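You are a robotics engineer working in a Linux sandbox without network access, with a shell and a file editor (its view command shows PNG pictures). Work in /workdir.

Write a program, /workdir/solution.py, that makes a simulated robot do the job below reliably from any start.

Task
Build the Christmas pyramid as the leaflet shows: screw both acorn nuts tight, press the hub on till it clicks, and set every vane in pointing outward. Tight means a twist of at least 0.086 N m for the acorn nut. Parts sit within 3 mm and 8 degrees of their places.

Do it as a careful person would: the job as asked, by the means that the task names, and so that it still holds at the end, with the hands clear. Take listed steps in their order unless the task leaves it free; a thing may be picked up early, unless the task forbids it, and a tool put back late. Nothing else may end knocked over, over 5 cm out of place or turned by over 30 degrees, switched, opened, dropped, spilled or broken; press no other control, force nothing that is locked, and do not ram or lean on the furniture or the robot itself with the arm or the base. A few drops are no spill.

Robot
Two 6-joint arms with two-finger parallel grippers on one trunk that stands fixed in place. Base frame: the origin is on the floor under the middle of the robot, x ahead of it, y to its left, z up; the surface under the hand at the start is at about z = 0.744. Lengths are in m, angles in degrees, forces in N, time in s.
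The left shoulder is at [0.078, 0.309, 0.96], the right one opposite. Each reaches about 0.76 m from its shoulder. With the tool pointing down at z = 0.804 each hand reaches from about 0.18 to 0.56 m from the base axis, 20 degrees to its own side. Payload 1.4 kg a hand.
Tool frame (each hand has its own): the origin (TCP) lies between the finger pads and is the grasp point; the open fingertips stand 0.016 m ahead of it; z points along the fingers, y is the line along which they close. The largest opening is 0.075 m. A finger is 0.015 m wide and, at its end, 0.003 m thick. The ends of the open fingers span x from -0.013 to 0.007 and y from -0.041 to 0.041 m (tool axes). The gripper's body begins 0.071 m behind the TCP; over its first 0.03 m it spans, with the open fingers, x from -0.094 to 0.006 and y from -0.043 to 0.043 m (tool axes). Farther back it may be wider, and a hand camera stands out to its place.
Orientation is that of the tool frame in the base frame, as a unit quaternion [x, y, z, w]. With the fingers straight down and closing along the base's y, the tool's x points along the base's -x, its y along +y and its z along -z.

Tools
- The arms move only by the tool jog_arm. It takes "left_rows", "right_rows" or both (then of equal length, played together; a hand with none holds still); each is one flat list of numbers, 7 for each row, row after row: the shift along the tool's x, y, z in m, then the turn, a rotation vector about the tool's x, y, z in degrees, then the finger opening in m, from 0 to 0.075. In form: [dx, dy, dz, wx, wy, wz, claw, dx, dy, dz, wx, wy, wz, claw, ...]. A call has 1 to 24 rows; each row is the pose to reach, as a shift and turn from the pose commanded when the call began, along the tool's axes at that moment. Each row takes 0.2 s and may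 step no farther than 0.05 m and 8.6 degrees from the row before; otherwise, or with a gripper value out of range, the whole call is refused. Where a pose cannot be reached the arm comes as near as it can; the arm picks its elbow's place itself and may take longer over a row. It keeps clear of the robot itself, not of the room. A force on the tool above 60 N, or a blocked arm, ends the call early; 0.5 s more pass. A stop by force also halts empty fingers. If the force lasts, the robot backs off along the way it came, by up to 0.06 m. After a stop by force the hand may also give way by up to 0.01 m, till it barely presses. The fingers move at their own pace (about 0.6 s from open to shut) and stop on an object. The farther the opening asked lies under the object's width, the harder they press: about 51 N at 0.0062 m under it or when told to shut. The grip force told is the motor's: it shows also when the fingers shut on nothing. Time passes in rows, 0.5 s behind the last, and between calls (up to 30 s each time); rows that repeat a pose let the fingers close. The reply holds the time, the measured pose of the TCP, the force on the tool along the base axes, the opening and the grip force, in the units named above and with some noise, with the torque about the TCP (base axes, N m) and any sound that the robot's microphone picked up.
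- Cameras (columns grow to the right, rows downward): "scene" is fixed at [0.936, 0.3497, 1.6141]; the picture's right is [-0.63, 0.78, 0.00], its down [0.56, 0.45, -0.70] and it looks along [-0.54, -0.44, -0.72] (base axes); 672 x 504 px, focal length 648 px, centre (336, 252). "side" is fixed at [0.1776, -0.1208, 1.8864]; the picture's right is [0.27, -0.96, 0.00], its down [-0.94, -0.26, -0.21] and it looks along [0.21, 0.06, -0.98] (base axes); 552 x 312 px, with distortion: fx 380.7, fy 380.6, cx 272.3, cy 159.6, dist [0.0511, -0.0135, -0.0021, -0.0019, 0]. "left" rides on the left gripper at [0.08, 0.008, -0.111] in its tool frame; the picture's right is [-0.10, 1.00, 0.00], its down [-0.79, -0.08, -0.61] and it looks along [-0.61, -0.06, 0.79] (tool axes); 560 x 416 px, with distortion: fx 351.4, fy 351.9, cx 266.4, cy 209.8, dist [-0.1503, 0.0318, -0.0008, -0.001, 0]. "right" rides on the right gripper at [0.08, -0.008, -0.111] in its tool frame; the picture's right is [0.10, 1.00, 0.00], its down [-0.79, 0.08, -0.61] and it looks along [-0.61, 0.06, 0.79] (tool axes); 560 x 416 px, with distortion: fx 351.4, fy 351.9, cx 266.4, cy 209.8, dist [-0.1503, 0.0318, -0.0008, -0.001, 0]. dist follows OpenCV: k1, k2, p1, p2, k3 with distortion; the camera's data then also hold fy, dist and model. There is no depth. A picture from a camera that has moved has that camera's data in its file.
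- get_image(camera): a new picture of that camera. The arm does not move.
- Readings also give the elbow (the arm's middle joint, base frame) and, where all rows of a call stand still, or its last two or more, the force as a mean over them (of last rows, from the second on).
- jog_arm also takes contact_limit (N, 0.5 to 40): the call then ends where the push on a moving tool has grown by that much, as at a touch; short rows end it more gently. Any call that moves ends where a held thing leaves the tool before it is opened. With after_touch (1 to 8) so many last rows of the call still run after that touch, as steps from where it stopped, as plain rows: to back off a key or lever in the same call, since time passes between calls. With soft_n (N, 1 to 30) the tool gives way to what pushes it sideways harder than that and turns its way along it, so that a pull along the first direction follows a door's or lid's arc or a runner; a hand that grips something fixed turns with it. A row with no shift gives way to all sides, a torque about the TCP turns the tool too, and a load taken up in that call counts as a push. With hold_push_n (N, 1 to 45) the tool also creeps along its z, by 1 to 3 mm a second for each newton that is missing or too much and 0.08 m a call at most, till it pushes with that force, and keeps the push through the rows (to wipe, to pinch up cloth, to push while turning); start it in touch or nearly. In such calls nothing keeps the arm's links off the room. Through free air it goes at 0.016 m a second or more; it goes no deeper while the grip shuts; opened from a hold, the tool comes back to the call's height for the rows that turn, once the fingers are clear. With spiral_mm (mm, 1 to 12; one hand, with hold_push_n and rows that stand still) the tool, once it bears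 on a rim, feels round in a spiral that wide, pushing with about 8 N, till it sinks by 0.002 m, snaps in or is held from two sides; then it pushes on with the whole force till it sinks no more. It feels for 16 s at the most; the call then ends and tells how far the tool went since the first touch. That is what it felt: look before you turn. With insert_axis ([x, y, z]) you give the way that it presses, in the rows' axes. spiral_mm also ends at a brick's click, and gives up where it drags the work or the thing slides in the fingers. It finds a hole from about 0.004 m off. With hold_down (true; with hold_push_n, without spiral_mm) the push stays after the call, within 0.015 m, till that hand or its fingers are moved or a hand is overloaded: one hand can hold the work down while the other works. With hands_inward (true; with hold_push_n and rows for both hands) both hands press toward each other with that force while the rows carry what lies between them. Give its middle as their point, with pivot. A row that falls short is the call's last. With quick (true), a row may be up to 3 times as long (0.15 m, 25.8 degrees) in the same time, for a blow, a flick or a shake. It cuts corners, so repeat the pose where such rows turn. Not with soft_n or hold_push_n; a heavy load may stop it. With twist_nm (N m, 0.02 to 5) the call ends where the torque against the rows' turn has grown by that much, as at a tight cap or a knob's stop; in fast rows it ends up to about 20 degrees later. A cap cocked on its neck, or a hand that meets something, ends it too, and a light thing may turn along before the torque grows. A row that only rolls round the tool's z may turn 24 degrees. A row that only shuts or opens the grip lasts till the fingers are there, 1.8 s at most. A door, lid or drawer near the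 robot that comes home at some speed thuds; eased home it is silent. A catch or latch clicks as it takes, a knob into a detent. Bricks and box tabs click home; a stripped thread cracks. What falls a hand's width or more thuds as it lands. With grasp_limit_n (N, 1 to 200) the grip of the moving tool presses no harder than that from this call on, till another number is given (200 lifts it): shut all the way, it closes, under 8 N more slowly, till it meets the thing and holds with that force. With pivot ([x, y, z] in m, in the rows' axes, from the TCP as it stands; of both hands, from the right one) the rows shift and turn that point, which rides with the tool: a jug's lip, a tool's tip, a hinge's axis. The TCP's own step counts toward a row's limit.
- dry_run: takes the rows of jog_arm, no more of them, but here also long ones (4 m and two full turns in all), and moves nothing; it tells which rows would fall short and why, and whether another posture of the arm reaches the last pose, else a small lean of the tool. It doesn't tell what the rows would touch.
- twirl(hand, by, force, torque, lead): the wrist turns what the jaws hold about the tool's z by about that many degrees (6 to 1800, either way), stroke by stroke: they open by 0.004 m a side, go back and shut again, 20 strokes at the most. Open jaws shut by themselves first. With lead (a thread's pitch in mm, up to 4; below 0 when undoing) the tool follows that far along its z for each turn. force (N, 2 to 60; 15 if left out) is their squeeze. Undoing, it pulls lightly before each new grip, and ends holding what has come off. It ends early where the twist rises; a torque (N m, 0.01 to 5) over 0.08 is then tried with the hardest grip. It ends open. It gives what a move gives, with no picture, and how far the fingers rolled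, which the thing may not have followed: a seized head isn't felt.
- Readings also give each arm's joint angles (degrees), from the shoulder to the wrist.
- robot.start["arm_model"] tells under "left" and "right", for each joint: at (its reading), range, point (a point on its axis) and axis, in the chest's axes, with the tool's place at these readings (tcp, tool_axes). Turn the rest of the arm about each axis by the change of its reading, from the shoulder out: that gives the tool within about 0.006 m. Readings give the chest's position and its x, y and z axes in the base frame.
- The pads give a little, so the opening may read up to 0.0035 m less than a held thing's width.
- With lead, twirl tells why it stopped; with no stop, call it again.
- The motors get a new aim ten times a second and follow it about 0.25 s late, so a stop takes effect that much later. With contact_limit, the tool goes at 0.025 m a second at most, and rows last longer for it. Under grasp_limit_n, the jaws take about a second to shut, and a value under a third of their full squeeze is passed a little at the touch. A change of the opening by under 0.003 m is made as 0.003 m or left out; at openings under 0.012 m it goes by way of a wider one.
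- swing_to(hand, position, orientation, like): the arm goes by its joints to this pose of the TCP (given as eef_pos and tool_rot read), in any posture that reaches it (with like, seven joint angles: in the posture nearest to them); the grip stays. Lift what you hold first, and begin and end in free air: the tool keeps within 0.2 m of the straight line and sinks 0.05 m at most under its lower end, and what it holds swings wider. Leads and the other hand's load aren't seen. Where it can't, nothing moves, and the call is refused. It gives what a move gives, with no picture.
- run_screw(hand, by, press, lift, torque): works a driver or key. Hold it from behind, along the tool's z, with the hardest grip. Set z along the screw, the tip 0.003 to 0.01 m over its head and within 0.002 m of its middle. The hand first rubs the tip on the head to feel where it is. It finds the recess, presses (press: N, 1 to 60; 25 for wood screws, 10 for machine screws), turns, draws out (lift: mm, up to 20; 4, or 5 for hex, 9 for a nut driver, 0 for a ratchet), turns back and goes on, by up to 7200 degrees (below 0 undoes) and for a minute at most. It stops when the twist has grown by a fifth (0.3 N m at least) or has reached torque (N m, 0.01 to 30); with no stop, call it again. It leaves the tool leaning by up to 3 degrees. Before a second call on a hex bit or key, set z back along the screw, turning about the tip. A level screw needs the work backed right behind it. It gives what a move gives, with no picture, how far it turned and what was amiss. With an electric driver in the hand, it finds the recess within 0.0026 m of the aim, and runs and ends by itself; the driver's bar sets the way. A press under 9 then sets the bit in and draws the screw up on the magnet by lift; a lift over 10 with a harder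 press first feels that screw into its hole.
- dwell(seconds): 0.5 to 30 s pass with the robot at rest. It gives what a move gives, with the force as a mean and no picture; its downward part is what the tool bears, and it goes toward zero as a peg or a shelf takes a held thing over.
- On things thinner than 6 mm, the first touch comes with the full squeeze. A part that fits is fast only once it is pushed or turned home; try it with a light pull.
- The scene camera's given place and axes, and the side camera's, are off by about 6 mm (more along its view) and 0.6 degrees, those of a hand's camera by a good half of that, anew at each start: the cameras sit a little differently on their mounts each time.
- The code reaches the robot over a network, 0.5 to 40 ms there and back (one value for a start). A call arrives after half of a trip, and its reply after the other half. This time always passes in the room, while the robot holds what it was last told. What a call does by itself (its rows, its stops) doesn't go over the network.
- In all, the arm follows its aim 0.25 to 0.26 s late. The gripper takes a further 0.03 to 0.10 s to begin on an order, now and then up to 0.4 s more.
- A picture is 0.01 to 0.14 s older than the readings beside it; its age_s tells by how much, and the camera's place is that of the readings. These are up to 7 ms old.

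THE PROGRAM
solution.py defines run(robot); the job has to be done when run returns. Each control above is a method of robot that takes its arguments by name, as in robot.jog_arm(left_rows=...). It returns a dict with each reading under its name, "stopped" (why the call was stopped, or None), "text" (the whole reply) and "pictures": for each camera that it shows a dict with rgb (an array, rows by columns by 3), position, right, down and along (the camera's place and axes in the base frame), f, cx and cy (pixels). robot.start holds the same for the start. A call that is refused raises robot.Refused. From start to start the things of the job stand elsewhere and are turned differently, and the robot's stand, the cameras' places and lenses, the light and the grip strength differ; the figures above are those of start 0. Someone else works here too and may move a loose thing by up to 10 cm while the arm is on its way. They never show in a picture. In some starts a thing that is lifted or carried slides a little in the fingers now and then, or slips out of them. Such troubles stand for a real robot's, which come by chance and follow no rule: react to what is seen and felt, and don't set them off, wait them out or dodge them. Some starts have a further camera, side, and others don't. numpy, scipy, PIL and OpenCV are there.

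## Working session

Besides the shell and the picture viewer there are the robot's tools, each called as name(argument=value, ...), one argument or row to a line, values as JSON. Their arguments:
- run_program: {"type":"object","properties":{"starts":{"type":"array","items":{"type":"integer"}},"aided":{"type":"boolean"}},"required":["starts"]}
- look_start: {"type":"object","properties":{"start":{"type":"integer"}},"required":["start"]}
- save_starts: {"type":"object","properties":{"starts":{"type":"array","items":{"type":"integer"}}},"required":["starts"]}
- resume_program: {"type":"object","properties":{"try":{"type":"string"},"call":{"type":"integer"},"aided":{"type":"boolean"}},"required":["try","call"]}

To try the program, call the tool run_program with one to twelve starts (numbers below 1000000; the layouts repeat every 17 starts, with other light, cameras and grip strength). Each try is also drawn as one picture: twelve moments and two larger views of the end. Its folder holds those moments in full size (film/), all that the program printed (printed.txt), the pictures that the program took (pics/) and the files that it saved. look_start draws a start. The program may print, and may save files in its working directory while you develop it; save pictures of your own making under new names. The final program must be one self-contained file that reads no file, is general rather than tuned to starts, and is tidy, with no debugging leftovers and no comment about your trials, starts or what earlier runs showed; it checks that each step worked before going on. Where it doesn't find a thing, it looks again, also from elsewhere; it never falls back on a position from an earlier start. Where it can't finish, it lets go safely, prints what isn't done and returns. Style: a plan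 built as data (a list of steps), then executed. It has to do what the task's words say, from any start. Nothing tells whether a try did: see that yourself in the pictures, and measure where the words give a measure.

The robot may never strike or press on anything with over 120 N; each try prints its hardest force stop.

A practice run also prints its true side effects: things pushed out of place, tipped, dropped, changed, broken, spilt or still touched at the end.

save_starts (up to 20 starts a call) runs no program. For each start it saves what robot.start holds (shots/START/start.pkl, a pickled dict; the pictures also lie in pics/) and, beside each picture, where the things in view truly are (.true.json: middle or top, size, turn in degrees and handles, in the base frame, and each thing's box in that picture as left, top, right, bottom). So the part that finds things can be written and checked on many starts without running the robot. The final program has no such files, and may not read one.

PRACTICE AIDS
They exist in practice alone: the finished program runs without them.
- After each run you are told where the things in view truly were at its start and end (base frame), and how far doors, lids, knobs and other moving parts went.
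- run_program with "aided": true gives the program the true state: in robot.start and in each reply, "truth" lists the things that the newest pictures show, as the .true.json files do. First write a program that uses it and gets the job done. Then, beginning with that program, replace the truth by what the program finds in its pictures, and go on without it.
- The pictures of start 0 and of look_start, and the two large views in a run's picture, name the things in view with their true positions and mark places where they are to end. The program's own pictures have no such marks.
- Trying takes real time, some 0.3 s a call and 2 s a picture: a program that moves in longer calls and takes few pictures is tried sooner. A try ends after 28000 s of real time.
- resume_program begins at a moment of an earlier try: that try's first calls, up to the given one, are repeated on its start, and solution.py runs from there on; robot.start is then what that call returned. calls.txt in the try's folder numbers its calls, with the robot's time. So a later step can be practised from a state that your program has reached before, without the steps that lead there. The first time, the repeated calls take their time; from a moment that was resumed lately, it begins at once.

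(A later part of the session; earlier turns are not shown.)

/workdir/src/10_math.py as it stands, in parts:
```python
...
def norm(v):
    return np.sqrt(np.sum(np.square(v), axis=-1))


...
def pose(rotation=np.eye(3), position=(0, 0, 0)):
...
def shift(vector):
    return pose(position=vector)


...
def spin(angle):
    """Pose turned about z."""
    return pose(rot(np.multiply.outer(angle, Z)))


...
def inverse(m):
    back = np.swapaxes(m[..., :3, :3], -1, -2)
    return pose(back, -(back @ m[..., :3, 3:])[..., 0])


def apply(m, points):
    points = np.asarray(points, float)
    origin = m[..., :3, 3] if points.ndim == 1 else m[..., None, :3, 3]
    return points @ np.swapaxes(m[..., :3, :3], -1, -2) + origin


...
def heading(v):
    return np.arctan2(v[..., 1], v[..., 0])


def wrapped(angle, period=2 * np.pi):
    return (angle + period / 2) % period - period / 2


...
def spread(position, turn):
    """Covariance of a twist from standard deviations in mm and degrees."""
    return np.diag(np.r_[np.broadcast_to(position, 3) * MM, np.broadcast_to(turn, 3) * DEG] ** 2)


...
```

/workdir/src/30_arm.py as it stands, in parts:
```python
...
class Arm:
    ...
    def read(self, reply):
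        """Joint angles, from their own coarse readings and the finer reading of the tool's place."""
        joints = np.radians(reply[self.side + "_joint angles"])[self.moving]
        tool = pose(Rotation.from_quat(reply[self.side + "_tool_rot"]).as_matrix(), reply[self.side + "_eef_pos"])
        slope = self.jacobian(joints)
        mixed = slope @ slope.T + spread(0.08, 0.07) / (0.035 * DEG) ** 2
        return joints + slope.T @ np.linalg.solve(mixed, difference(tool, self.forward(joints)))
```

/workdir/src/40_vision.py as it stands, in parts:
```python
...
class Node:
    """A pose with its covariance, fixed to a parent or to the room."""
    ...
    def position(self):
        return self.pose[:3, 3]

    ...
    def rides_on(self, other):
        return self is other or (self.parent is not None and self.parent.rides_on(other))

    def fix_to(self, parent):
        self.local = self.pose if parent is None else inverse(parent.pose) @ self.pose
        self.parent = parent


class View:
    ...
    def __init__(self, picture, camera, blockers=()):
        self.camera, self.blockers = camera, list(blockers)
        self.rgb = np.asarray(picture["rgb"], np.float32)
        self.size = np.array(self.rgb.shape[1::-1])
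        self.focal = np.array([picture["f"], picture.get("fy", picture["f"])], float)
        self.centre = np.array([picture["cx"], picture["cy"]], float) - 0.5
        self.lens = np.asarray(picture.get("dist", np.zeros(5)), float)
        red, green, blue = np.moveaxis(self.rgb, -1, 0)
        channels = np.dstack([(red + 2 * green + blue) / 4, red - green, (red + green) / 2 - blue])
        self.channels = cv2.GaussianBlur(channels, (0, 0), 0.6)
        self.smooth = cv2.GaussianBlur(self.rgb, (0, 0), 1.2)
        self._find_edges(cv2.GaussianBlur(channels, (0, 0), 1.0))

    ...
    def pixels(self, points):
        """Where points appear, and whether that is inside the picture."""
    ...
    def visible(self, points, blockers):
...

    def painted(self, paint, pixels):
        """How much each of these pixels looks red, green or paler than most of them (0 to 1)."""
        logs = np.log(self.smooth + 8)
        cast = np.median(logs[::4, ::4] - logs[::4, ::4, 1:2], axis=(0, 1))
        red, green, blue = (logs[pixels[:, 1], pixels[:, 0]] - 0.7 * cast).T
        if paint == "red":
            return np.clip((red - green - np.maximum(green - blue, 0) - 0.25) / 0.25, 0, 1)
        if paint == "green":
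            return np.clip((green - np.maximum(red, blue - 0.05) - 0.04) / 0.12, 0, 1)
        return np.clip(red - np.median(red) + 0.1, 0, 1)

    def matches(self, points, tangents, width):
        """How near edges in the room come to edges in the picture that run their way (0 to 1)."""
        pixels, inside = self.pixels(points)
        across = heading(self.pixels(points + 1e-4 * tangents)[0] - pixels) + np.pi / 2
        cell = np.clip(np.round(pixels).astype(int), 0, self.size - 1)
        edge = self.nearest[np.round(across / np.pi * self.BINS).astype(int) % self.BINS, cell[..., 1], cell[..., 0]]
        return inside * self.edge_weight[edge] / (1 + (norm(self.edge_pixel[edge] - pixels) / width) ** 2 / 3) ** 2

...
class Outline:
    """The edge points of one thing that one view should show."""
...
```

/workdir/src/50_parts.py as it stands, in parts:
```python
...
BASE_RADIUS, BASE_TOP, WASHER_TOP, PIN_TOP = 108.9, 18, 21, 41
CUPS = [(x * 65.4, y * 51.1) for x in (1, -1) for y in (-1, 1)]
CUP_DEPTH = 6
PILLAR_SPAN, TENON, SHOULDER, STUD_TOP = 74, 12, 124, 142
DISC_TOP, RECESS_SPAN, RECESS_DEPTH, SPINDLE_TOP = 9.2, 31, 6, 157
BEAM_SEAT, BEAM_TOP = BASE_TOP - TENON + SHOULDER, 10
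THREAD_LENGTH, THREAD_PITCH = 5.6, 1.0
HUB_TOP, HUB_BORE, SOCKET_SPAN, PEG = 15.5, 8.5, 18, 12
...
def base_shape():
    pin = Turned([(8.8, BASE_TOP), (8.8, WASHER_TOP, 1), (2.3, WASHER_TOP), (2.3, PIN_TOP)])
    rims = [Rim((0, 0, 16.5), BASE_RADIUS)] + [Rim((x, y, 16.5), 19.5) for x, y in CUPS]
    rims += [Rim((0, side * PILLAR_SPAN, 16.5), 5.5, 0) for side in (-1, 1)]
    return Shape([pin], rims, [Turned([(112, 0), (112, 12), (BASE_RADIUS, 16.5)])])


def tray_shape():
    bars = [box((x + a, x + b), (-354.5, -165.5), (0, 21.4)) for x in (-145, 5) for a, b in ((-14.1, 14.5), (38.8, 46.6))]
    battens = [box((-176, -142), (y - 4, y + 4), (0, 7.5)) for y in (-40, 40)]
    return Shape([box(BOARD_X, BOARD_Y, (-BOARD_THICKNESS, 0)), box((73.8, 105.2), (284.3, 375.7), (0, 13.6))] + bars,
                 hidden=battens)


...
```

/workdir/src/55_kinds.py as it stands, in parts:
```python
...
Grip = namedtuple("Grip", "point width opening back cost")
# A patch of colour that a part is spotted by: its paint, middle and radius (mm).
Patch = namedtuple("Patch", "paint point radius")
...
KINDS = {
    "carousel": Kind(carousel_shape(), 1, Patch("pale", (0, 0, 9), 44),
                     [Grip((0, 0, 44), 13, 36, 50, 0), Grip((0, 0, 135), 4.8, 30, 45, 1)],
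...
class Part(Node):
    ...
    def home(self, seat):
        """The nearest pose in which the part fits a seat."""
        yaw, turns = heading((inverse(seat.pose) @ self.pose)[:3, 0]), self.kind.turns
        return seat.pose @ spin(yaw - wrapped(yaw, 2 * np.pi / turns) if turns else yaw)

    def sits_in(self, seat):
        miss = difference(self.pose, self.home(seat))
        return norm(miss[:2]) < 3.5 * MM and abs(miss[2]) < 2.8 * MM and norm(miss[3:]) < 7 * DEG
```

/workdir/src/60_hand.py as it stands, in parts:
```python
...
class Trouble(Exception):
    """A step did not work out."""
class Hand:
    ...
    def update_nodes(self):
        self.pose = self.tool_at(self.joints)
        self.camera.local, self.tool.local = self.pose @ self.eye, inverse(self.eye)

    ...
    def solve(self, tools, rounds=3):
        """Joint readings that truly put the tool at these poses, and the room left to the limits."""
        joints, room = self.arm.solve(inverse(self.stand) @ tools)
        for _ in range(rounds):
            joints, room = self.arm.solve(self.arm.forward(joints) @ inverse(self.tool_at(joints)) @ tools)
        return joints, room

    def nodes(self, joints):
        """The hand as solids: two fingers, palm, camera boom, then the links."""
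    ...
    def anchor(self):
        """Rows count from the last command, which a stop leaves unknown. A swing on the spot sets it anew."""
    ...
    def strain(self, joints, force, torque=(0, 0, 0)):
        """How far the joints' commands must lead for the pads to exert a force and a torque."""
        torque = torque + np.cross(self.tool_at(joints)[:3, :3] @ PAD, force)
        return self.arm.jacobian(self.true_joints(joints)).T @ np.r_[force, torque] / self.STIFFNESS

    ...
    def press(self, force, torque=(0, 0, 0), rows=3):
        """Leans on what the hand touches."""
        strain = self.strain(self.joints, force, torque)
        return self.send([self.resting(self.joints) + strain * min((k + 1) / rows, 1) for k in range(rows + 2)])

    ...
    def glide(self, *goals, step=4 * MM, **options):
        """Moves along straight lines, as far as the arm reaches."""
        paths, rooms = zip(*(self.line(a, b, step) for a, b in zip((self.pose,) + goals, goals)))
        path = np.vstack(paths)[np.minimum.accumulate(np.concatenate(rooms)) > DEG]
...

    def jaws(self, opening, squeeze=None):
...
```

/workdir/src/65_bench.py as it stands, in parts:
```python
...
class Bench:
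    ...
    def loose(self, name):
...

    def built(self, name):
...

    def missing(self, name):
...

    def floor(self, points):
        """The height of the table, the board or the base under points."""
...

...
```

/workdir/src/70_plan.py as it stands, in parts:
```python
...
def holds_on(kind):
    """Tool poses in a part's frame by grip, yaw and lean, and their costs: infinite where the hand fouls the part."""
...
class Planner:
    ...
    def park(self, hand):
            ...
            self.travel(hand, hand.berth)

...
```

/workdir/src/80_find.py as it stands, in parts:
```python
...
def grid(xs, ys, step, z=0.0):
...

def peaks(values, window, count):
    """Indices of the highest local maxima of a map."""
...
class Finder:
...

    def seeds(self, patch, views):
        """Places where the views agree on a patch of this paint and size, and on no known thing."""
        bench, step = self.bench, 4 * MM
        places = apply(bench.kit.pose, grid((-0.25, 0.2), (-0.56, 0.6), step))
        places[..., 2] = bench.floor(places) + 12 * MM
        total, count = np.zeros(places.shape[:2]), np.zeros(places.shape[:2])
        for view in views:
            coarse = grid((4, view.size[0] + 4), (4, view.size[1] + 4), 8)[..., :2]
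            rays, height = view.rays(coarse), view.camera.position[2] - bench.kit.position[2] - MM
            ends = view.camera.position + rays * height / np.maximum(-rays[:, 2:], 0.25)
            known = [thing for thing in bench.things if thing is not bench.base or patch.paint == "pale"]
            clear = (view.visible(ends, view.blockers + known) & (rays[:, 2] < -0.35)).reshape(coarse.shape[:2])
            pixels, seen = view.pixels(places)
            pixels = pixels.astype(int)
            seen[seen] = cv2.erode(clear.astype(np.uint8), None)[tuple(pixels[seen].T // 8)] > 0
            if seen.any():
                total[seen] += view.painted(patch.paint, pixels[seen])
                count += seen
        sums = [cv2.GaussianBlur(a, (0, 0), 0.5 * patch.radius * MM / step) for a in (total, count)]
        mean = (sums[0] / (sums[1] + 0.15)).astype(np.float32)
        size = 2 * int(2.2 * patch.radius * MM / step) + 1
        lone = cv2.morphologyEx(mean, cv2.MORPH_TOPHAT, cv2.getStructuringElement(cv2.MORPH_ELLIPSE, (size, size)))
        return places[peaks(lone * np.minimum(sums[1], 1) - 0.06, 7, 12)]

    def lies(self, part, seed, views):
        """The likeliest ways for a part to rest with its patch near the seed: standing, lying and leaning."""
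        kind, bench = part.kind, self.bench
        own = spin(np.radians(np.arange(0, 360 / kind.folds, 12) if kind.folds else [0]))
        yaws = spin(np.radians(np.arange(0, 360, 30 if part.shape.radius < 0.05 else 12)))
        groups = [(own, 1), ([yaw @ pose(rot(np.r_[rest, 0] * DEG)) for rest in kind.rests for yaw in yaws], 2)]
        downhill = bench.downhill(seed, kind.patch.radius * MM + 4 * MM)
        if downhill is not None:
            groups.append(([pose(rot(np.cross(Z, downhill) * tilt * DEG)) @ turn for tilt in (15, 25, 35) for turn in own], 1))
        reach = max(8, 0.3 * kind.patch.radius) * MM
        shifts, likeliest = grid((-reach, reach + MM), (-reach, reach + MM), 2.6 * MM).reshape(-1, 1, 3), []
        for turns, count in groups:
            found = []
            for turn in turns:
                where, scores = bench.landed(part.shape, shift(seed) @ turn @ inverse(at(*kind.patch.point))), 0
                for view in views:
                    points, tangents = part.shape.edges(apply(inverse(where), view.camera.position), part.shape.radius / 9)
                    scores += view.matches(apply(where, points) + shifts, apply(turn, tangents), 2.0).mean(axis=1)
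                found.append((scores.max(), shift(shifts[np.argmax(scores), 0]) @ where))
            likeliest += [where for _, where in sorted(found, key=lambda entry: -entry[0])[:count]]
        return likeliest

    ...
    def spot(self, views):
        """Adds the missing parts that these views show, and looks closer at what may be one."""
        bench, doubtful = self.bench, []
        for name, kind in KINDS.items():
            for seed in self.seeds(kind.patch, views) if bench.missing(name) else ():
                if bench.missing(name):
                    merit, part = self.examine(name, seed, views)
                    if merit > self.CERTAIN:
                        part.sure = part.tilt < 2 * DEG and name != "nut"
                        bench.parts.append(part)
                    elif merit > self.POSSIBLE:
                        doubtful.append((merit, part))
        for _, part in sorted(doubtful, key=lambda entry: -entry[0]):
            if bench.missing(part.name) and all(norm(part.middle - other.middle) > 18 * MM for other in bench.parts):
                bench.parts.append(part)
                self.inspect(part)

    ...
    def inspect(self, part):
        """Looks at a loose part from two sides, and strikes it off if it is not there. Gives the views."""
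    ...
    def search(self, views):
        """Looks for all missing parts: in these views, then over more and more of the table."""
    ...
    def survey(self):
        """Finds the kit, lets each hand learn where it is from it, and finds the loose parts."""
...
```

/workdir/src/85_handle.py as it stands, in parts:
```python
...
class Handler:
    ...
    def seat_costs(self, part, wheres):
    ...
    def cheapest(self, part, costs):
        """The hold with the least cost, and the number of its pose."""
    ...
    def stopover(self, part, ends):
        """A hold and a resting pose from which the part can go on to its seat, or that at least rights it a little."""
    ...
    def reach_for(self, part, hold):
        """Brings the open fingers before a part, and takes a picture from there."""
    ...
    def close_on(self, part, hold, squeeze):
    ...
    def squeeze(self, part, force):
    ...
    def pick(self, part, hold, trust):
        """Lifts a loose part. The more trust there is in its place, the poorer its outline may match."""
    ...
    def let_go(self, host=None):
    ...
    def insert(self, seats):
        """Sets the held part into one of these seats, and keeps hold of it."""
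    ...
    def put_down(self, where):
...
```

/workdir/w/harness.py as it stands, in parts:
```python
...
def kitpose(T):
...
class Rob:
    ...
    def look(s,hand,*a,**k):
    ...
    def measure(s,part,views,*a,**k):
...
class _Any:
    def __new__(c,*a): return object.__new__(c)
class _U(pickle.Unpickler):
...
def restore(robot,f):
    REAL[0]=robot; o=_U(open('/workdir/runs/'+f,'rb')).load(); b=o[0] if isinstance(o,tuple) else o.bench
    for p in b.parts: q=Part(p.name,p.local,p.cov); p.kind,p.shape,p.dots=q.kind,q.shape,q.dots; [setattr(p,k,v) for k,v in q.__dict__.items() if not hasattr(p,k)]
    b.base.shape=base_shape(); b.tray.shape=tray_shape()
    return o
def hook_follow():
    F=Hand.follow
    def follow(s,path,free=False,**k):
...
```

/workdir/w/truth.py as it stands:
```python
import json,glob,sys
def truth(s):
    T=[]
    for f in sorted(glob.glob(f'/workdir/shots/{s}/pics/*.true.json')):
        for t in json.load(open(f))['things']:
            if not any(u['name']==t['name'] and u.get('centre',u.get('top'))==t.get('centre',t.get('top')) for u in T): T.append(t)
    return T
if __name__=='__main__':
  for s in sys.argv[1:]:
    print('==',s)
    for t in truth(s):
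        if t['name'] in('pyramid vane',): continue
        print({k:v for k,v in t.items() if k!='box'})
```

```bash
cd /workdir
cat > src/90_job.py <<'EOF'


# ---------------------------------------------------------------------------
# The job: the leaflet as a list of steps, and how each kind of step is done.
# ---------------------------------------------------------------------------

# A step: what is done, to which kind of part, and the part that takes it with the seats it has for it.
Step = namedtuple("Step", "action name host seats", defaults=(None, ()))


def make_plan():
    recesses = [at(side * RECESS_SPAN, 0, DISC_TOP - RECESS_DEPTH) for side in (-1, 1)]
    sockets = [spin(k * np.pi / 3) @ at(SOCKET_SPAN, 0, HUB_TOP - PEG) for k in range(6)]
    return [
        Step("set in", "carousel", "base", [at(0, 0, WASHER_TOP)]),
        Step("set in", "spruce", "carousel", recesses),
        Step("set in", "angel", "carousel", recesses),
        *[Step("set in", "tea light", "base", [at(x, y, BASE_TOP - CUP_DEPTH)]) for x, y in CUPS],
        *[Step("set in", "pillar", "base", [at(0, side * PILLAR_SPAN, BASE_TOP - TENON)]) for side in (-1, 1)],
        Step("set in", "beam", "base", [at(0, 0, BEAM_SEAT)]),
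        *[Step("set in", "nut", "pillar", [at(0, 0, NUT_SEAT + THREAD_LENGTH)]), Step("screw tight", "nut")] * 2,
        Step("set in", "hub", "carousel", [at(0, 0, SPINDLE_TOP - HUB_BORE)]),
        Step("press home", "hub"),
        *[Step("set in", "vane", "hub", sockets)] * 6,
    ]


class Job:
    ATTEMPTS = 6
    EASY, HARD = 4.0, 6.0
    RUNNING_TORQUE, TIGHT_READING = 0.05, 0.165

    def __init__(self, robot):
        self.bench = Bench(robot)
        self.planner = Planner(self.bench)
        self.finder = Finder(self.bench, self.planner)
        self.handler = Handler(self.bench, self.planner)

    def carry_out(self, plan):
        """Works through the plan. Gives the steps that are left undone."""
        actions = {"set in": self.set_in, "screw tight": self.screw_tight, "press home": self.press_home}
        for number, step in enumerate(plan):
            for attempt in range(self.ATTEMPTS):
                try:
                    self.free_hands()
                    actions[step.action](step, attempt)
                    break
                except Trouble as trouble:
                    print(f"{step.action} {step.name}: {trouble}")
            else:
                return plan[number:]
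        return []

    def free_hands(self):
        """Puts what is still held back where it came from."""
        handler = self.handler
        if handler.hold and handler.hold.hand.held:
            handler.put_down(handler.origin)
        elif handler.hold:
            handler.let_go()

    def take_stock(self, name):
        """Makes sure of every loose part whose place is in doubt, and that one of this kind is at hand."""
        bench = self.bench
        for _ in range(12):
            doubtful = [part for part in bench.parts if not (part.sure or part.seat)]
            if not doubtful:
                break
            views = self.finder.inspect(doubtful[0])
            if bench.missing(doubtful[0].name):
                self.finder.search(views)
        if not bench.loose(name):
            self.finder.search([])
        if not bench.loose(name):
            raise Trouble(f"no {name} is to be seen")

    # Setting a part in.

    def free_seats(self, step):
        seats = [Node(local, parent=host) for host in self.bench.built(step.host) for local in step.seats]
        taken = [part.seat.position for part in self.bench.parts if part.seat]
        return [seat for seat in seats if all(norm(seat.position - other) > 9 * MM for other in taken)]

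    def set_in(self, step, attempt):
        seats = self.free_seats(step)
        for _ in range(6):
            self.take_stock(step.name)
            if any(self.accept(part, seat) for part in self.bench.loose(step.name) for seat in seats):
                return
            part = self.take(step.name, seats, 0.1 * attempt)
            if part:
                break
        else:
            raise Trouble(f"the {step.name} cannot be brought to its seat")
        hand, seat = self.handler.hold.hand, self.handler.insert(seats)
        stroke = self.handler.arc(part.position, -part.kind.twist * DEG) if part.kind.twist else ()
        if len(stroke):
            hand.follow(stroke, twist_nm=2 * self.RUNNING_TORQUE)
        self.handler.let_go(seat.parent)
        view = self.bench.look(hand)
        self.bench.follow(seat.parent, view)
        if self.bench.measure(part, [view], spread(1.5, 2)).quality < 0.5 or not self.accept(part, seat):
            part.fix_to(None)
            raise Trouble(f"the {part.name} is not seen in its seat")

    @staticmethod
    def accept(part, seat):
        """Counts a part as built in if it sits in the seat."""
        if part.sits_in(seat):
            part.local, part.parent, part.seat = inverse(seat.parent.pose) @ part.home(seat), seat.parent, seat
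        return part.seat is seat

    def take(self, name, seats, trust):
        """Picks up a part in a hold that serves a seat. Failing that, makes one move toward such a hold."""
        handler, options = self.handler, []
        parts = sorted(self.bench.loose(name), key=lambda part: part.tilt + norm(part.position - seats[0].position))
        ends = handler.seat_costs(parts[0], [seat.pose for seat in seats]).min(axis=1, keepdims=True)
        for part in parts:
            options.append((part, ends + handler.costs(part, [part.pose], wanted=ends < np.inf)))
            if options[-1][1].min() < self.EASY:
                break
        part, costs = min(options, key=lambda option: option[1].min())
        if costs.min() > self.HARD and seats[0].parent.name in ROTOR:
            angles = np.radians(np.arange(-180, 180, 30))
            ends = np.concatenate([handler.seat_costs(part, [seats[0].pose]) for _ in self.rotor_at(angles)], axis=1)
            turned = (ends + handler.costs(part, [part.pose])).min(axis=(0, 2, 3, 4))
            if turned.min() < costs.min() - 1.5:
                bearings = np.array([heading(seat.local[:3, 3]) for seat in seats])
                return self.turn_rotor(min(wrapped(angles[np.argmin(turned)] + bearings[0] - bearings), key=abs), seats[0].parent)
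        if costs.min() < np.inf:
            handler.pick(part, handler.cheapest(part, costs)[0], trust)
            return part
        hold, where = handler.stopover(part, ends.min(axis=1, keepdims=True))
        handler.pick(part, hold, trust)
        return handler.put_down(where)

    def rotor_at(self, angles):
        """Pictures the carousel, with all that rides on it, turned by each of these angles."""
        carousel = self.bench.built("carousel")[0]
        before = carousel.local
        for angle in angles:
            carousel.local = before @ spin(angle)
            yield angle
        carousel.local = before

    def turn_rotor(self, angle, host):
        """Turns the carousel by this angle, or a good share of it, holding any part that rides on it."""
        handler, carousel = self.handler, self.bench.built("carousel")[0]
        for turn in (angle, angle / 2, angle / 4):
            options = []
            for part in [part for part in self.bench.parts if part.rides_on(host)]:
                costs, samples = np.zeros(2), np.linspace(0, turn, int(abs(turn) / (35 * DEG)) + 2)
                for _ in self.rotor_at(samples):
                    costs = np.maximum(handler.costs(part, [part.pose], 0, costs < np.inf).T, costs.T).T
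                options.append((part, costs))
            part, costs = min(options, key=lambda option: option[1].min())
            if costs.min() < np.inf:
                break
        else:
            raise Trouble("the carousel cannot be turned")
        hold = handler.cheapest(part, costs)[0]
        self.bench.follow(host, handler.reach_for(part, hold))
        handler.close_on(part, hold, 15)
        angles = turn * np.sin(np.linspace(0, np.pi / 2, int(abs(turn) / (4 * DEG)) + 4)[1:]) ** 2
        hold.hand.glide(*[part.pose @ hold.tool for _ in self.rotor_at(angles)], step=15 * MM)
        carousel.local = carousel.local @ spin(turn)
        handler.let_go()
        self.bench.follow(host, self.bench.look(hold.hand))

    # Screwing a nut down.

    def turning_hold(self, nut):
        """A hold from which the hand can turn far clockwise, and how far."""
        costs = self.handler.costs(nut, [nut.pose], 0)
        worst = np.maximum.accumulate(np.concatenate([np.roll(costs, k, axis=3) for k in range(14)], axis=1), axis=1)
        spans = np.radians(nut.kind.yaws[:14])
        worst += 12 / np.maximum(spans, 1e-3)[:, None, None, None]
        if worst.min() > 100:
            raise Trouble("no hand can turn the nut")
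        hold, index = self.handler.cheapest(nut, worst)
        return hold, spans[index]

    def screw_tight(self, step, attempt):
        bench, handler = self.bench, self.handler
        nut = max(bench.built(step.name), key=lambda part: part.seat.local[2, 3])
        hold, span = self.turning_hold(nut)
        hand, torque = hold.hand, self.RUNNING_TORQUE

        def postures(start, end, step):
            angles = np.linspace(start, end, int(abs(end - start) / (step * DEG)) + 2)[1:]
            return hand.solve(nut.pose @ spin(-angles) @ hold.tool)[0]

        def turned():
            return wrapped(-heading((inverse(nut.pose) @ hand.pose @ inverse(hold.tool))[:3, 0]) - span / 2) + span / 2

        bench.follow(nut, handler.reach_for(nut, hold))
        handler.close_on(nut, hold, 14)
        for stroke in range(int(10 * 2 * np.pi / span)):
            ran_free = hand.follow(postures(0, span, 8), twist_nm=torque)
            hand.jaws(hold.grip.width * MM + 12 * MM)
            hand.anchor()
            nut.local[2, 3] = max(nut.local[2, 3] - THREAD_PITCH * MM * turned() / (2 * np.pi), NUT_SEAT * MM)
            hand.follow(postures(turned(), 0, 8))
            if stroke % 3 == 0 or not ran_free:
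                bench.follow(nut, bench.look(hand))
            hand.glide(nut.pose @ hold.tool)
            handler.squeeze(nut, 280 * torque if ran_free else 35)
            if not ran_free:
                if self.twist(hand, postures(0, min(span, 50 * DEG), 2)):
                    handler.let_go()
                    nut.seat.local = nut.local
                    return
                torque = min(torque + 0.015, 0.1)
        raise Trouble("the nut does not get tight")

    def twist(self, hand, postures):
        """Turns on through these postures till the torque shows that the nut is tight."""
        readings = [0.0, 0.0]
        for joints in postures:
            hand.follow([joints])
            readings.append(hand.torque[2])
            if np.mean(readings[-3:]) > self.TIGHT_READING:
                return True
        return False

    # Pressing the hub on.

    def press_home(self, step, attempt):
        """Presses on the middle of the hub with the fingertips, harder and harder, till it is heard to catch."""
        bench, hub, options = self.bench, self.bench.built(step.name)[0], []
        turns = holds_on(hub.kind)[0][0, :, np.abs(LEANS) < 50, :3, :3].reshape(-1, 3, 3)
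        tips = np.where(turns[:, 2, :1] < 0, [FINGER[0, 1], 0, 15], [FINGER[0, 2], 0, 15]) * MM
        tools = pose(turns, apply(hub.pose, HUB_TOP * MM * Z)) @ shift(-tips)
        for hand in bench.hands:
            costs = sum(self.planner.costs(hand, shift(up * Z) @ tools, 4 * MM, hub) for up in (0, LIFT)) / 2
            for k in np.argsort(costs)[:min(np.sum(costs < np.inf), 80)]:
                options.append((costs[k] + norm(hand.strain(hand.solve(tools[k])[0], -40 * Z)[3:]) / (5 * DEG), k, hand))
        if not options:
            raise Trouble("no hand reaches the hub")
        _, k, hand = min(options, key=lambda option: option[0])
        hand.opening = 4 * MM
        self.planner.go(hand, shift(LIFT * Z) @ tools[k])
        bench.follow(hub, bench.look(hand))
        tool = pose(turns[k], apply(hub.pose, HUB_TOP * MM * Z)) @ shift(-tips[k])
        hand.glide(shift(15 * MM * Z) @ tool, shift(-2 * MM * Z) @ tool, step=2 * MM)
        heard = ""
        for force in (8, 14, 20, 25, 30, 35, 40, 44, 48):
            hand.press(-force * Z, np.cross(turns[k] @ (tips[k] - PAD), -force * Z), rows=1)
            heard += hand.heard
            if "snap" in heard or "click" in heard or norm(hand.pose[:3, 3] - tool[:3, 3]) > 14 * MM:
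                break
        for force in (8, 0):
            hand.press(-force * Z, rows=1)
        hand.glide(shift(LIFT * Z) @ hand.pose)
        bench.follow(hub, bench.look(hand))
        if "snap" not in heard and "click" not in heard:
            raise Trouble("the hub was not heard to click")


def run(robot):
    job, undone = Job(robot), make_plan()
    try:
        job.finder.survey()
        undone = job.carry_out(undone)
        job.free_hands()
        for hand in job.bench.hands:
            job.planner.park(hand)
    except Trouble as trouble:
        print(f"Stopped: {trouble}.")
    print("Not done: " + ", ".join(f"{step.action} {step.name}" for step in undone) if undone else "The pyramid is built.")
EOF
python3 - <<'EOF'
def sub(f,a,b,n=1):
    s=open(f).read(); assert a in s,(f,a); open(f,'w').write(s.replace(a,b) if n==0 else s.replace(a,b,n))
sub('src/50_parts.py','THREAD_LENGTH, THREAD_PITCH = 5.6, 1.0','NUT_SEAT, THREAD_LENGTH, THREAD_PITCH = SHOULDER + BEAM_TOP, 5.6, 1.0')
sub('w/harness.py','''    b.base.shape=base_shape(); b.tray.shape=tray_shape()
''','''    b.base.shape=base_shape(); b.tray.shape=tray_shape()
    for h in b.hands:
        h.update_nodes(); h.berth=pose(DOWN, h.arm.foot * [1, 1.35, 1] + [0.21, 0, 0.08]); h.parked_nodes=h.nodes(h.solve(h.berth)[0])
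''')
s=open('w/harness.py').read()+'''
def mkjob(b):
    J=Job.__new__(Job); J.bench=b; J.planner=Planner(b); J.finder=Finder(b,J.planner); J.handler=Handler(b,J.planner); return J
'''
open('w/harness.py','w').write(s)
EOF
cat > w/t21.py <<'EOF'
from harness import *
X0=Finder.examine; log={}
def ex(s,n,seed,v,*a): m,p=X0(s,n,seed,v,*a); log.setdefault(n,[]).append(m); p.merit=m; return m,p
Finder.examine=ex
def insp(s,p): print('   inspect',p.name,'%.2f'%p.merit,apply(inverse(b.kit.pose),p.position)/MM); p.merit<.5 and s.bench.parts.remove(p)
Finder.inspect=insp
for a in sys.argv[1:]:
    d=glob.glob('runs/0%s_start%s'%tuple(a.split('.')))[0]; s=int(a.split('.')[1])
    b,V=restore(None,d[5:]+'/ck_s.pkl'); P=Planner(b); F=Finder(b,P); T=truth(s); t=time.time(); out=[]; log.clear()
    for p in b.parts: p.sure=True; p.cov=spread(1,.3)
    F.spot(V[2:7])
    for n in list(KINDS)[:6]:
        o=n[:3].upper()+('!!MISSING' if b.missing(n) else ''); l=log.get(n,[])
        for p in b.loose(n):
            tt=sorted([u for u in T if n in u['name']],key=lambda u:norm(u['centre']-p.middle)); l.remove(p.merit)
            o+=' %.2f/%d'%(p.merit,p.tilt/DEG)
            if tt: o+='(%d,%.0fmm)'%(tt[0]['tilt'],norm(apply(inverse(kitpose(T)),tt[0]['centre'])-apply(inverse(b.kit.pose),p.middle))/MM)
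        out.append(o+(' [%d<%.2f]'%(len(l),max(l)) if l else ''))
    print(s,'%.0fs'%(time.time()-t),' '.join(out),flush=True); pickle.dump((b,V),open(f'runs/found{s}.pkl','wb'))
EOF
export OMP_NUM_THREADS=1 OPENBLAS_NUM_THREADS=1; (python3 w/t21.py 29.0 29.1 29.2 29.3 29.4 29.6 > /tmp/a.txt 2>&1 & python3 w/t21.py 29.7 29.8 29.9 29.10 29.11 29.12 > /tmp/b.txt 2>&1; wait); cat /tmp/a.txt /tmp/b.txt
```

```text
   inspect spruce 0.51 [-135.74  337.66    0.6 ]
   inspect angel 0.43 [-195.96  602.96    4.13]
   inspect angel 0.42 [203.78  49.88 -10.36]
0 11s CAR 0.74/0(0,2mm) [1<0.27] HUB 0.80/0 TEA 0.74/0(0,1mm) 0.70/0(0,2mm) 0.69/22(22,2mm) 0.64/26(26,2mm) [1<0.00] SPR 0.51/0(0,1mm) [1<0.17] NUT 0.78/0 0.77/0 ANG!!MISSING [12<0.43]
   inspect angel 0.49 [187.85  51.77   7.92]
   inspect angel 0.46 [188.4   19.27 -12.05]
1 6s CAR 0.73/0(0,1mm) HUB 0.81/0 TEA 0.75/0(0,1mm) 0.76/0(0,3mm) 0.73/32(32,1mm) 0.77/10(0,1mm) [1<0.29] SPR 0.70/101(101,1mm) NUT 0.69/0 0.73/0 ANG!!MISSING [12<0.49]
   inspect spruce 0.62 [ 17.81 426.02   2.93]
   inspect tea light 0.59 [-104.13  309.18    1.12]
2 5s CAR 0.74/0(0,2mm) HUB 0.75/0 TEA 0.65/9(0,2mm) 0.70/0(0,4mm) 0.67/36(36,3mm) 0.59/0(0,1mm) [8<0.41] SPR 0.62/101(101,1mm) NUT 0.67/41 0.66/0 ANG 0.72/0(0,2mm) [1<0.19]
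   inspect angel 0.48 [-226.18  384.06    8.53]
   inspect angel 0.48 [-177.59 -101.55    4.61]
   inspect angel 0.44 [-112.23   -1.92   25.39]
3 11s CAR 0.80/0(0,1mm) [4<0.41] HUB 0.84/0 TEA 0.75/0(0,1mm) 0.74/0(0,2mm) 0.76/0(0,1mm) 0.75/4(0,2mm) [2<0.46] SPR 0.68/101(101,1mm) NUT 0.80/0 0.80/0 ANG!!MISSING [12<0.48]
4 7s CAR 0.83/0(0,4mm) HUB 0.84/0 TEA 0.77/4(0,2mm) 0.81/0(0,1mm) 0.73/0(0,2mm) 0.64/18(21,5mm) [8<0.45] SPR 0.70/0(0,1mm) NUT 0.83/0 0.79/0 ANG 0.81/0(0,1mm) [4<0.33]
6 6s CAR 0.83/0(0,2mm) [1<0.41] HUB 0.82/0 TEA 0.70/0(0,2mm) 0.70/0(0,2mm) 0.75/0(0,2mm) 0.75/0(0,3mm) SPR 0.66/0(0,3mm) NUT 0.79/0 0.74/0 ANG 0.75/99(99,2mm)
   inspect tea light 0.62 [-52.23 295.56   1.42]
   inspect tea light 0.62 [-135.86  219.97    0.04]
   inspect nut 0.61 [135.8  372.67   1.47]
   inspect tea light 0.60 [ 27.27 302.41   0.36]
   inspect spruce 0.52 [-31.29 416.73   0.24]
7 8s CAR 0.75/0(0,2mm) HUB 0.84/0 [2<0.29] TEA 0.64/0(0,1mm) 0.62/0(0,2mm) 0.62/0(0,0mm) 0.60/0(0,1mm) [8<0.40] SPR 0.52/99(101,2mm) NUT 0.65/0 0.61/0 ANG 0.71/99(99,1mm) [7<0.48]
   inspect tea light 0.61 [-46.03 399.17  -0.44]
   inspect nut 0.61 [-83.56 320.07   0.72]
   inspect spruce 0.57 [-115.94  359.83    1.7 ]
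8 12s CAR 0.76/0(0,4mm) HUB 0.79/24 [6<0.42] TEA 0.73/4(0,2mm) 0.82/0(0,1mm) 0.67/29(29,1mm) 0.61/2(0,2mm) [8<0.43] SPR 0.57/0(0,2mm) NUT 0.63/0 0.61/0 ANG 0.64/0(0,3mm) [1<0.25]
   inspect angel 0.43 [-227.88   15.06    7.17]
   inspect angel 0.42 [-227.93   72.76    5.3 ]
9 13s CAR 0.82/0(0,1mm) HUB 0.77/0 TEA 0.67/0(0,1mm) 0.63/0(0,1mm) 0.81/9(0,3mm) 0.74/0(0,2mm) [5<0.39] SPR 0.69/0(0,1mm) NUT 0.79/0 0.75/0 ANG!!MISSING [12<0.43]
   inspect nut 0.60 [-137.06  442.41   -0.98]
10 5s CAR 0.79/0(0,1mm) HUB 0.83/0 TEA 0.75/0(0,3mm) 0.69/6(0,2mm) 0.79/0(0,1mm) 0.79/8(0,3mm) SPR 0.68/0(0,1mm) NUT 0.68/128 0.60/89 ANG 0.67/0(0,1mm) [9<0.46]
11 5s CAR 0.82/0(0,1mm) HUB 0.84/0 [2<0.51] TEA 0.74/0(0,2mm) 0.69/0(0,1mm) 0.74/0(0,2mm) 0.75/31(30,3mm) [2<0.35] SPR 0.69/0(0,1mm) NUT 0.78/0 0.82/0 ANG 0.81/0(0,1mm) [1<0.41]
12 5s CAR 0.81/0(0,1mm) HUB 0.85/0 TEA 0.83/0(0,2mm) 0.75/0(0,1mm) 0.80/0(0,1mm) 0.85/0(0,2mm) SPR 0.69/0(0,2mm) NUT 0.82/0 0.83/0 ANG 0.78/99(99,1mm) [5<0.39]
```

```bash
cd /workdir; cat > w/t22.py <<'EOF'
from harness import *
import inspect
ims=[]; M=cv2.morphologyEx; cap=[]
def me(a,*k): r=M(a,*k); cap.append((a,r)); return r
cv2.morphologyEx=me
crops=[]
for s in map(int,sys.argv[1:]):
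    b,V=restore(None,f'found{s}.pkl'); J=mkjob(b); T=truth(s); b.parts=[p for p in b.parts if p.name!='angel']
    S=J.finder.seeds(KINDS['angel'].patch,V[2:7]); a=apply(inverse(kitpose(T)),[t for t in T if 'angel' in t['name']][0]['centre']); print(s,a/MM)
    for m in cap[-1]:
        im=cv2.resize(cv2.cvtColor((m*400).clip(0,255).astype(np.uint8),8),None,fx=2,fy=2); uv=lambda p:(int((p[1]+.56)/.002),int((p[0]+.25)/.002))
        for p in apply(inverse(b.kit.pose),S): cv2.circle(im,uv(p),4,(0,0,255),1)
        cv2.circle(im,uv(a),10,(0,255,0),1); ims.append(im[:,160:])
    row=[]
    for v in V[2:7]:
        px=v.pixels(apply(b.kit.pose,a))[0]; row.append(cv2.resize(cv2.getRectSubPix(v.rgb,(56,112),tuple(map(float,px)))[::-1,::-1,::-1].astype(np.uint8),(113,226)))
    ims.append(np.hstack(row))
cv2.imwrite('w/a.png',np.vstack([np.hstack(ims[k:k+3]) for k in range(0,len(ims),3)]))
EOF
python3 w/t22.py 0 1 3 9
```

```text
0 [  4.67 418.99  12.8 ]
1 [-70.68 305.91  23.8 ]
3 [-11.29 354.84  24.47]
9 [-81.93 446.06  -2.53]
```

View /workdir/w/a.png

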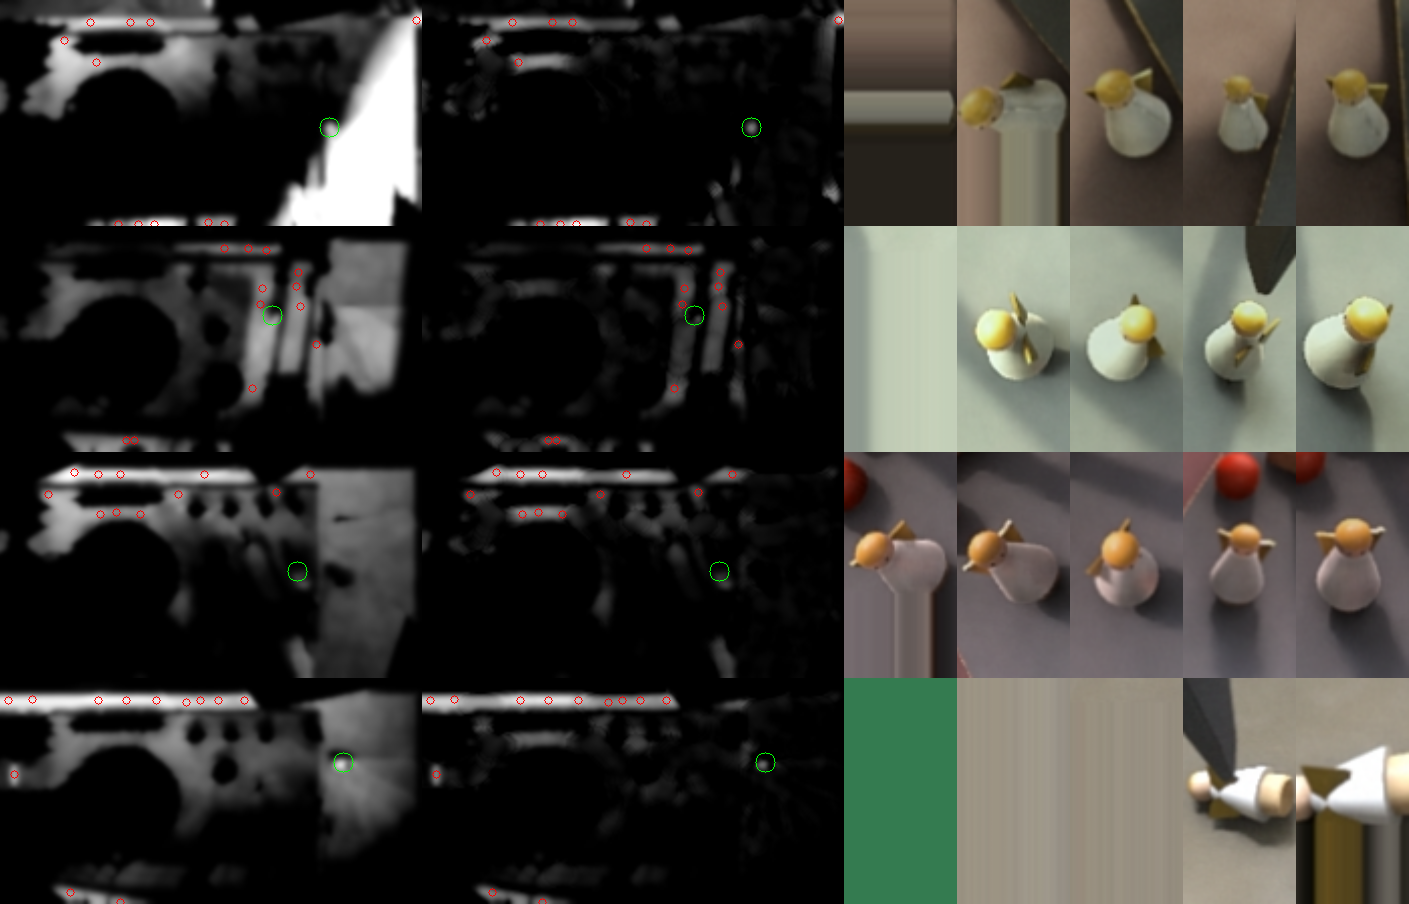

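```bash
cd /workdir; cat > w/sub.py <<'EOF'
import glob
def sub(f,a,b,n=1):
    f=glob.glob(f'/workdir/src/{f}*')[0] if isinstance(f,int) else f
    s=open(f).read(); assert a in s,(f,a); open(f,'w').write(s.replace(a,b) if n==0 else s.replace(a,b,n))
def block(f,a,z,b):
    f=glob.glob(f'/workdir/src/{f}*')[0] if isinstance(f,int) else f
    s=open(f).read(); i=s.index(a); j=s.index(z,i+1) if z else len(s); open(f,'w').write(s[:i]+b+s[j:])
EOF
cd w; python3 - <<'EOF'
from sub import *
block(80,'    def seeds(','    def lies(','''    def bare(self, view):
        """Which pixels show the table, the board or the base, away from all that is known to be there."""
        bench = self.bench
        coarse = grid((4, view.size[0] + 4), (4, view.size[1] + 4), 8)[..., :2]
        rays, height = view.rays(coarse), view.camera.position[2] - bench.kit.position[2] - MM
        ends = view.camera.position + rays * height / np.maximum(-rays[:, 2:], 0.25)
        known = view.blockers + [thing for thing in bench.things if thing is not bench.base]
        bare = (view.visible(ends, known) & (rays[:, 2] < -0.35)).reshape(coarse.shape[:2])
        bare = np.kron(bare.T, np.ones((8, 8), np.uint8))[:view.size[1], :view.size[0]]
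        rims = view.pixels(apply(bench.base.pose, Outline(view, bench.base, []).points))[0].astype(int)
        bare[rims[:, 1], rims[:, 0]] = 0
        return cv2.erode(bare, np.ones((13, 13), np.uint8))

    def seeds(self, patch, views, bares):
        """Places where the views agree on a patch of this paint and size."""
        bench, step = self.bench, 4 * MM
        places = apply(bench.kit.pose, grid((-0.25, 0.18), (-0.56, 0.6), step))
        places[..., 2] = bench.floor(places) + 15 * MM
        total, count = np.zeros(places.shape[:2]), np.zeros(places.shape[:2])
        for view, bare in zip(views, bares):
            pixels, seen = view.pixels(places)
            columns, rows = pixels[seen].astype(int).T
            size = patch.radius * MM * view.focal[0] / (view.camera.position[2] - bench.kit.position[2])
            signs = view.painted(patch.paint) * bare if patch.paint else view.clutter(bare, 0.65 * size)
            total[seen] += signs[rows, columns]
            count[seen] += 0.3 + 0.7 * bare[rows, columns]
        total, count = (cv2.GaussianBlur(a, (0, 0), 0.4 * patch.radius * MM / step) for a in (total, count))
        return places[peaks(total / (count + 0.7) - 0.03, 7, 10)]

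''')
sub(80,'''        bench, doubtful = self.bench, []
''','''        bench, doubtful, bares = self.bench, [], [self.bare(view) for view in views]
''')
sub(80,'self.seeds(kind.patch, views)','self.seeds(kind.patch, views, bares)')
block(40,'    def painted(','    def matches(','''    def painted(self, paint):
        """How much each pixel looks red, or green (0 to 1)."""
        logs = np.log(cv2.GaussianBlur(self.rgb, (0, 0), 1.2) + 8)
        cast = np.median(logs[::4, ::4] - logs[::4, ::4, 1:2], axis=(0, 1))
        red, green, blue = np.moveaxis(logs - 0.7 * cast, -1, 0)
        if paint == "red":
            return np.clip((red - green - np.maximum(green - blue, 0) - 0.25) / 0.25, 0, 1)
        return np.clip((green - np.maximum(red, blue - 0.05) - 0.04) / 0.12, 0, 1)

    def clutter(self, mask, size):
        """How many edges run in all directions round each pixel, as on a small thing and not on a shadow's border."""
        maps = np.zeros((self.size[1] // 4 + 1, self.size[0] // 4 + 1, 3))
        terms = np.c_[np.ones(len(self.edge_angle)), np.cos(2 * self.edge_angle), np.sin(2 * self.edge_angle)]
        np.add.at(maps, tuple(self.edge_cell.T // 4), terms * (self.edge_weight ** 3 * mask[tuple(self.edge_cell.T)])[:, None])
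        maps = cv2.resize(cv2.GaussianBlur(maps, (0, 0), size / 4), None, fx=4, fy=4)
        return (maps[..., 0] - norm(maps[..., 1:])) * size / 8

''')
sub(40,'        self.smooth = cv2.GaussianBlur(self.rgb, (0, 0), 1.2)\n','')
sub(55,'Patch("pale",','Patch(None,',0)
sub(55,'# A patch of colour that a part is spotted by: its paint, middle and radius (mm).','# The patch that a part is spotted by: its paint if it has a striking one, its middle and its radius (mm).')
EOF
cd ..; export OMP_NUM_THREADS=1 OPENBLAS_NUM_THREADS=1; (python3 w/t21.py 29.0 29.1 29.2 29.3 29.4 29.6 > /tmp/a.txt 2>&1 & python3 w/t21.py 29.7 29.8 29.9 29.10 29.11 29.12 > /tmp/b.txt 2>&1; wait); cat /tmp/a.txt /tmp/b.txt | grep -v "inspect.* 0.[56]"
```

```text
   inspect tea light 0.46 [ 76.31 213.38  18.01]
0 7s CAR 0.74/0(0,2mm) [1<0.27] HUB 0.81/0 TEA!!MISSING 0.64/26(26,2mm) 0.70/0(0,2mm) [8<0.46] SPR 0.51/0(0,1mm) [2<0.19] NUT 0.78/0 0.77/0 ANG 0.79/0(0,1mm) [1<0.00]
1 5s CAR 0.80/0(0,1mm) HUB 0.81/0 [1<0.00] TEA!!MISSING 0.73/32(32,1mm) 0.77/11(0,1mm) 0.55/93(0,185mm) [7<0.41] SPR 0.71/100(101,1mm) NUT 0.69/0 0.72/0 [1<0.00] ANG 0.76/0(0,1mm) [1<0.00]
2 9s CAR 0.72/0(0,2mm) HUB 0.75/0 TEA!!MISSING 0.64/10(0,2mm) [9<0.50] SPR 0.61/101(101,1mm) NUT 0.66/0 0.67/41 ANG 0.72/0(0,2mm) [5<0.54]
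3 5s CAR 0.70/0(0,1mm) HUB 0.85/0 TEA!!MISSING 0.75/0(0,1mm) 0.74/0(0,2mm) 0.75/0(0,1mm) [7<0.42] SPR 0.68/101(101,1mm) NUT 0.80/0 0.75/0 ANG 0.77/0(0,1mm) [1<0.00]
4 9s CAR 0.78/0(0,1mm) [1<0.42] HUB 0.84/0 [1<0.00] TEA!!MISSING 0.73/0(0,1mm) 0.76/0(0,2mm) 0.57/18(21,8mm) [7<0.45] SPR 0.70/0(0,1mm) NUT 0.83/0 0.79/0 ANG 0.70/0(0,2mm) [4<0.00]
   inspect tea light 0.43 [183.13 163.59   7.3 ]
6 7s CAR 0.82/0(0,3mm) HUB 0.82/0 [1<0.00] TEA!!MISSING [10<0.43] SPR 0.66/0(0,3mm) NUT 0.79/0 0.74/0 ANG 0.75/99(99,2mm) [1<0.00]
7 8s CAR 0.74/0(0,2mm) [1<0.24] HUB 0.84/0 TEA!!MISSING 0.64/0(0,1mm) 0.62/0(0,0mm) 0.60/0(0,1mm) [7<0.44] SPR 0.52/99(101,2mm) NUT 0.65/0 0.61/0 [2<0.00] ANG 0.71/99(99,1mm) [7<0.49]
   inspect tea light 0.49 [125.17 168.71  10.17]
8 7s CAR 0.70/0(0,3mm) HUB 0.80/24 [1<0.00] TEA!!MISSING 0.68/0(0,1mm) 0.73/4(0,2mm) 0.59/3(0,2mm) [7<0.49] SPR 0.57/0(0,2mm) [1<0.24] NUT 0.64/0 0.61/0 [2<0.30] ANG 0.64/0(0,2mm) [7<0.50]
9 8s CAR 0.83/0(0,1mm) [1<0.25] HUB 0.84/0 TEA!!MISSING 0.74/0(0,2mm) 0.67/0(0,1mm) 0.63/0(0,1mm) [7<0.49] SPR 0.70/0(0,1mm) NUT 0.79/0 0.75/0 ANG 0.66/98(99,1mm) [4<0.00]
   inspect tea light 0.45 [187.83 195.92   5.89]
10 7s CAR 0.79/0(0,1mm) HUB 0.83/0 [1<0.43] TEA!!MISSING 0.73/3(0,2mm) [9<0.47] SPR 0.68/0(0,1mm) NUT 0.68/128 0.58/127 [3<0.39] ANG 0.67/0(0,1mm)
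11 8s CAR 0.84/0(0,1mm) HUB 0.84/0 [1<0.50] TEA!!MISSING 0.75/32(30,2mm) 0.74/0(0,2mm) [8<0.41] SPR 0.69/0(0,1mm) NUT 0.78/0 0.82/0 ANG 0.81/0(0,1mm) [2<0.00]
12 7s CAR 0.81/0(0,1mm) HUB 0.85/0 [1<0.00] TEA!!MISSING 0.80/0(0,1mm) 0.75/0(0,1mm) 0.83/0(0,2mm) [7<0.45] SPR 0.68/0(0,2mm) NUT 0.82/0 0.83/0 ANG 0.78/99(99,1mm) [3<0.00]
```

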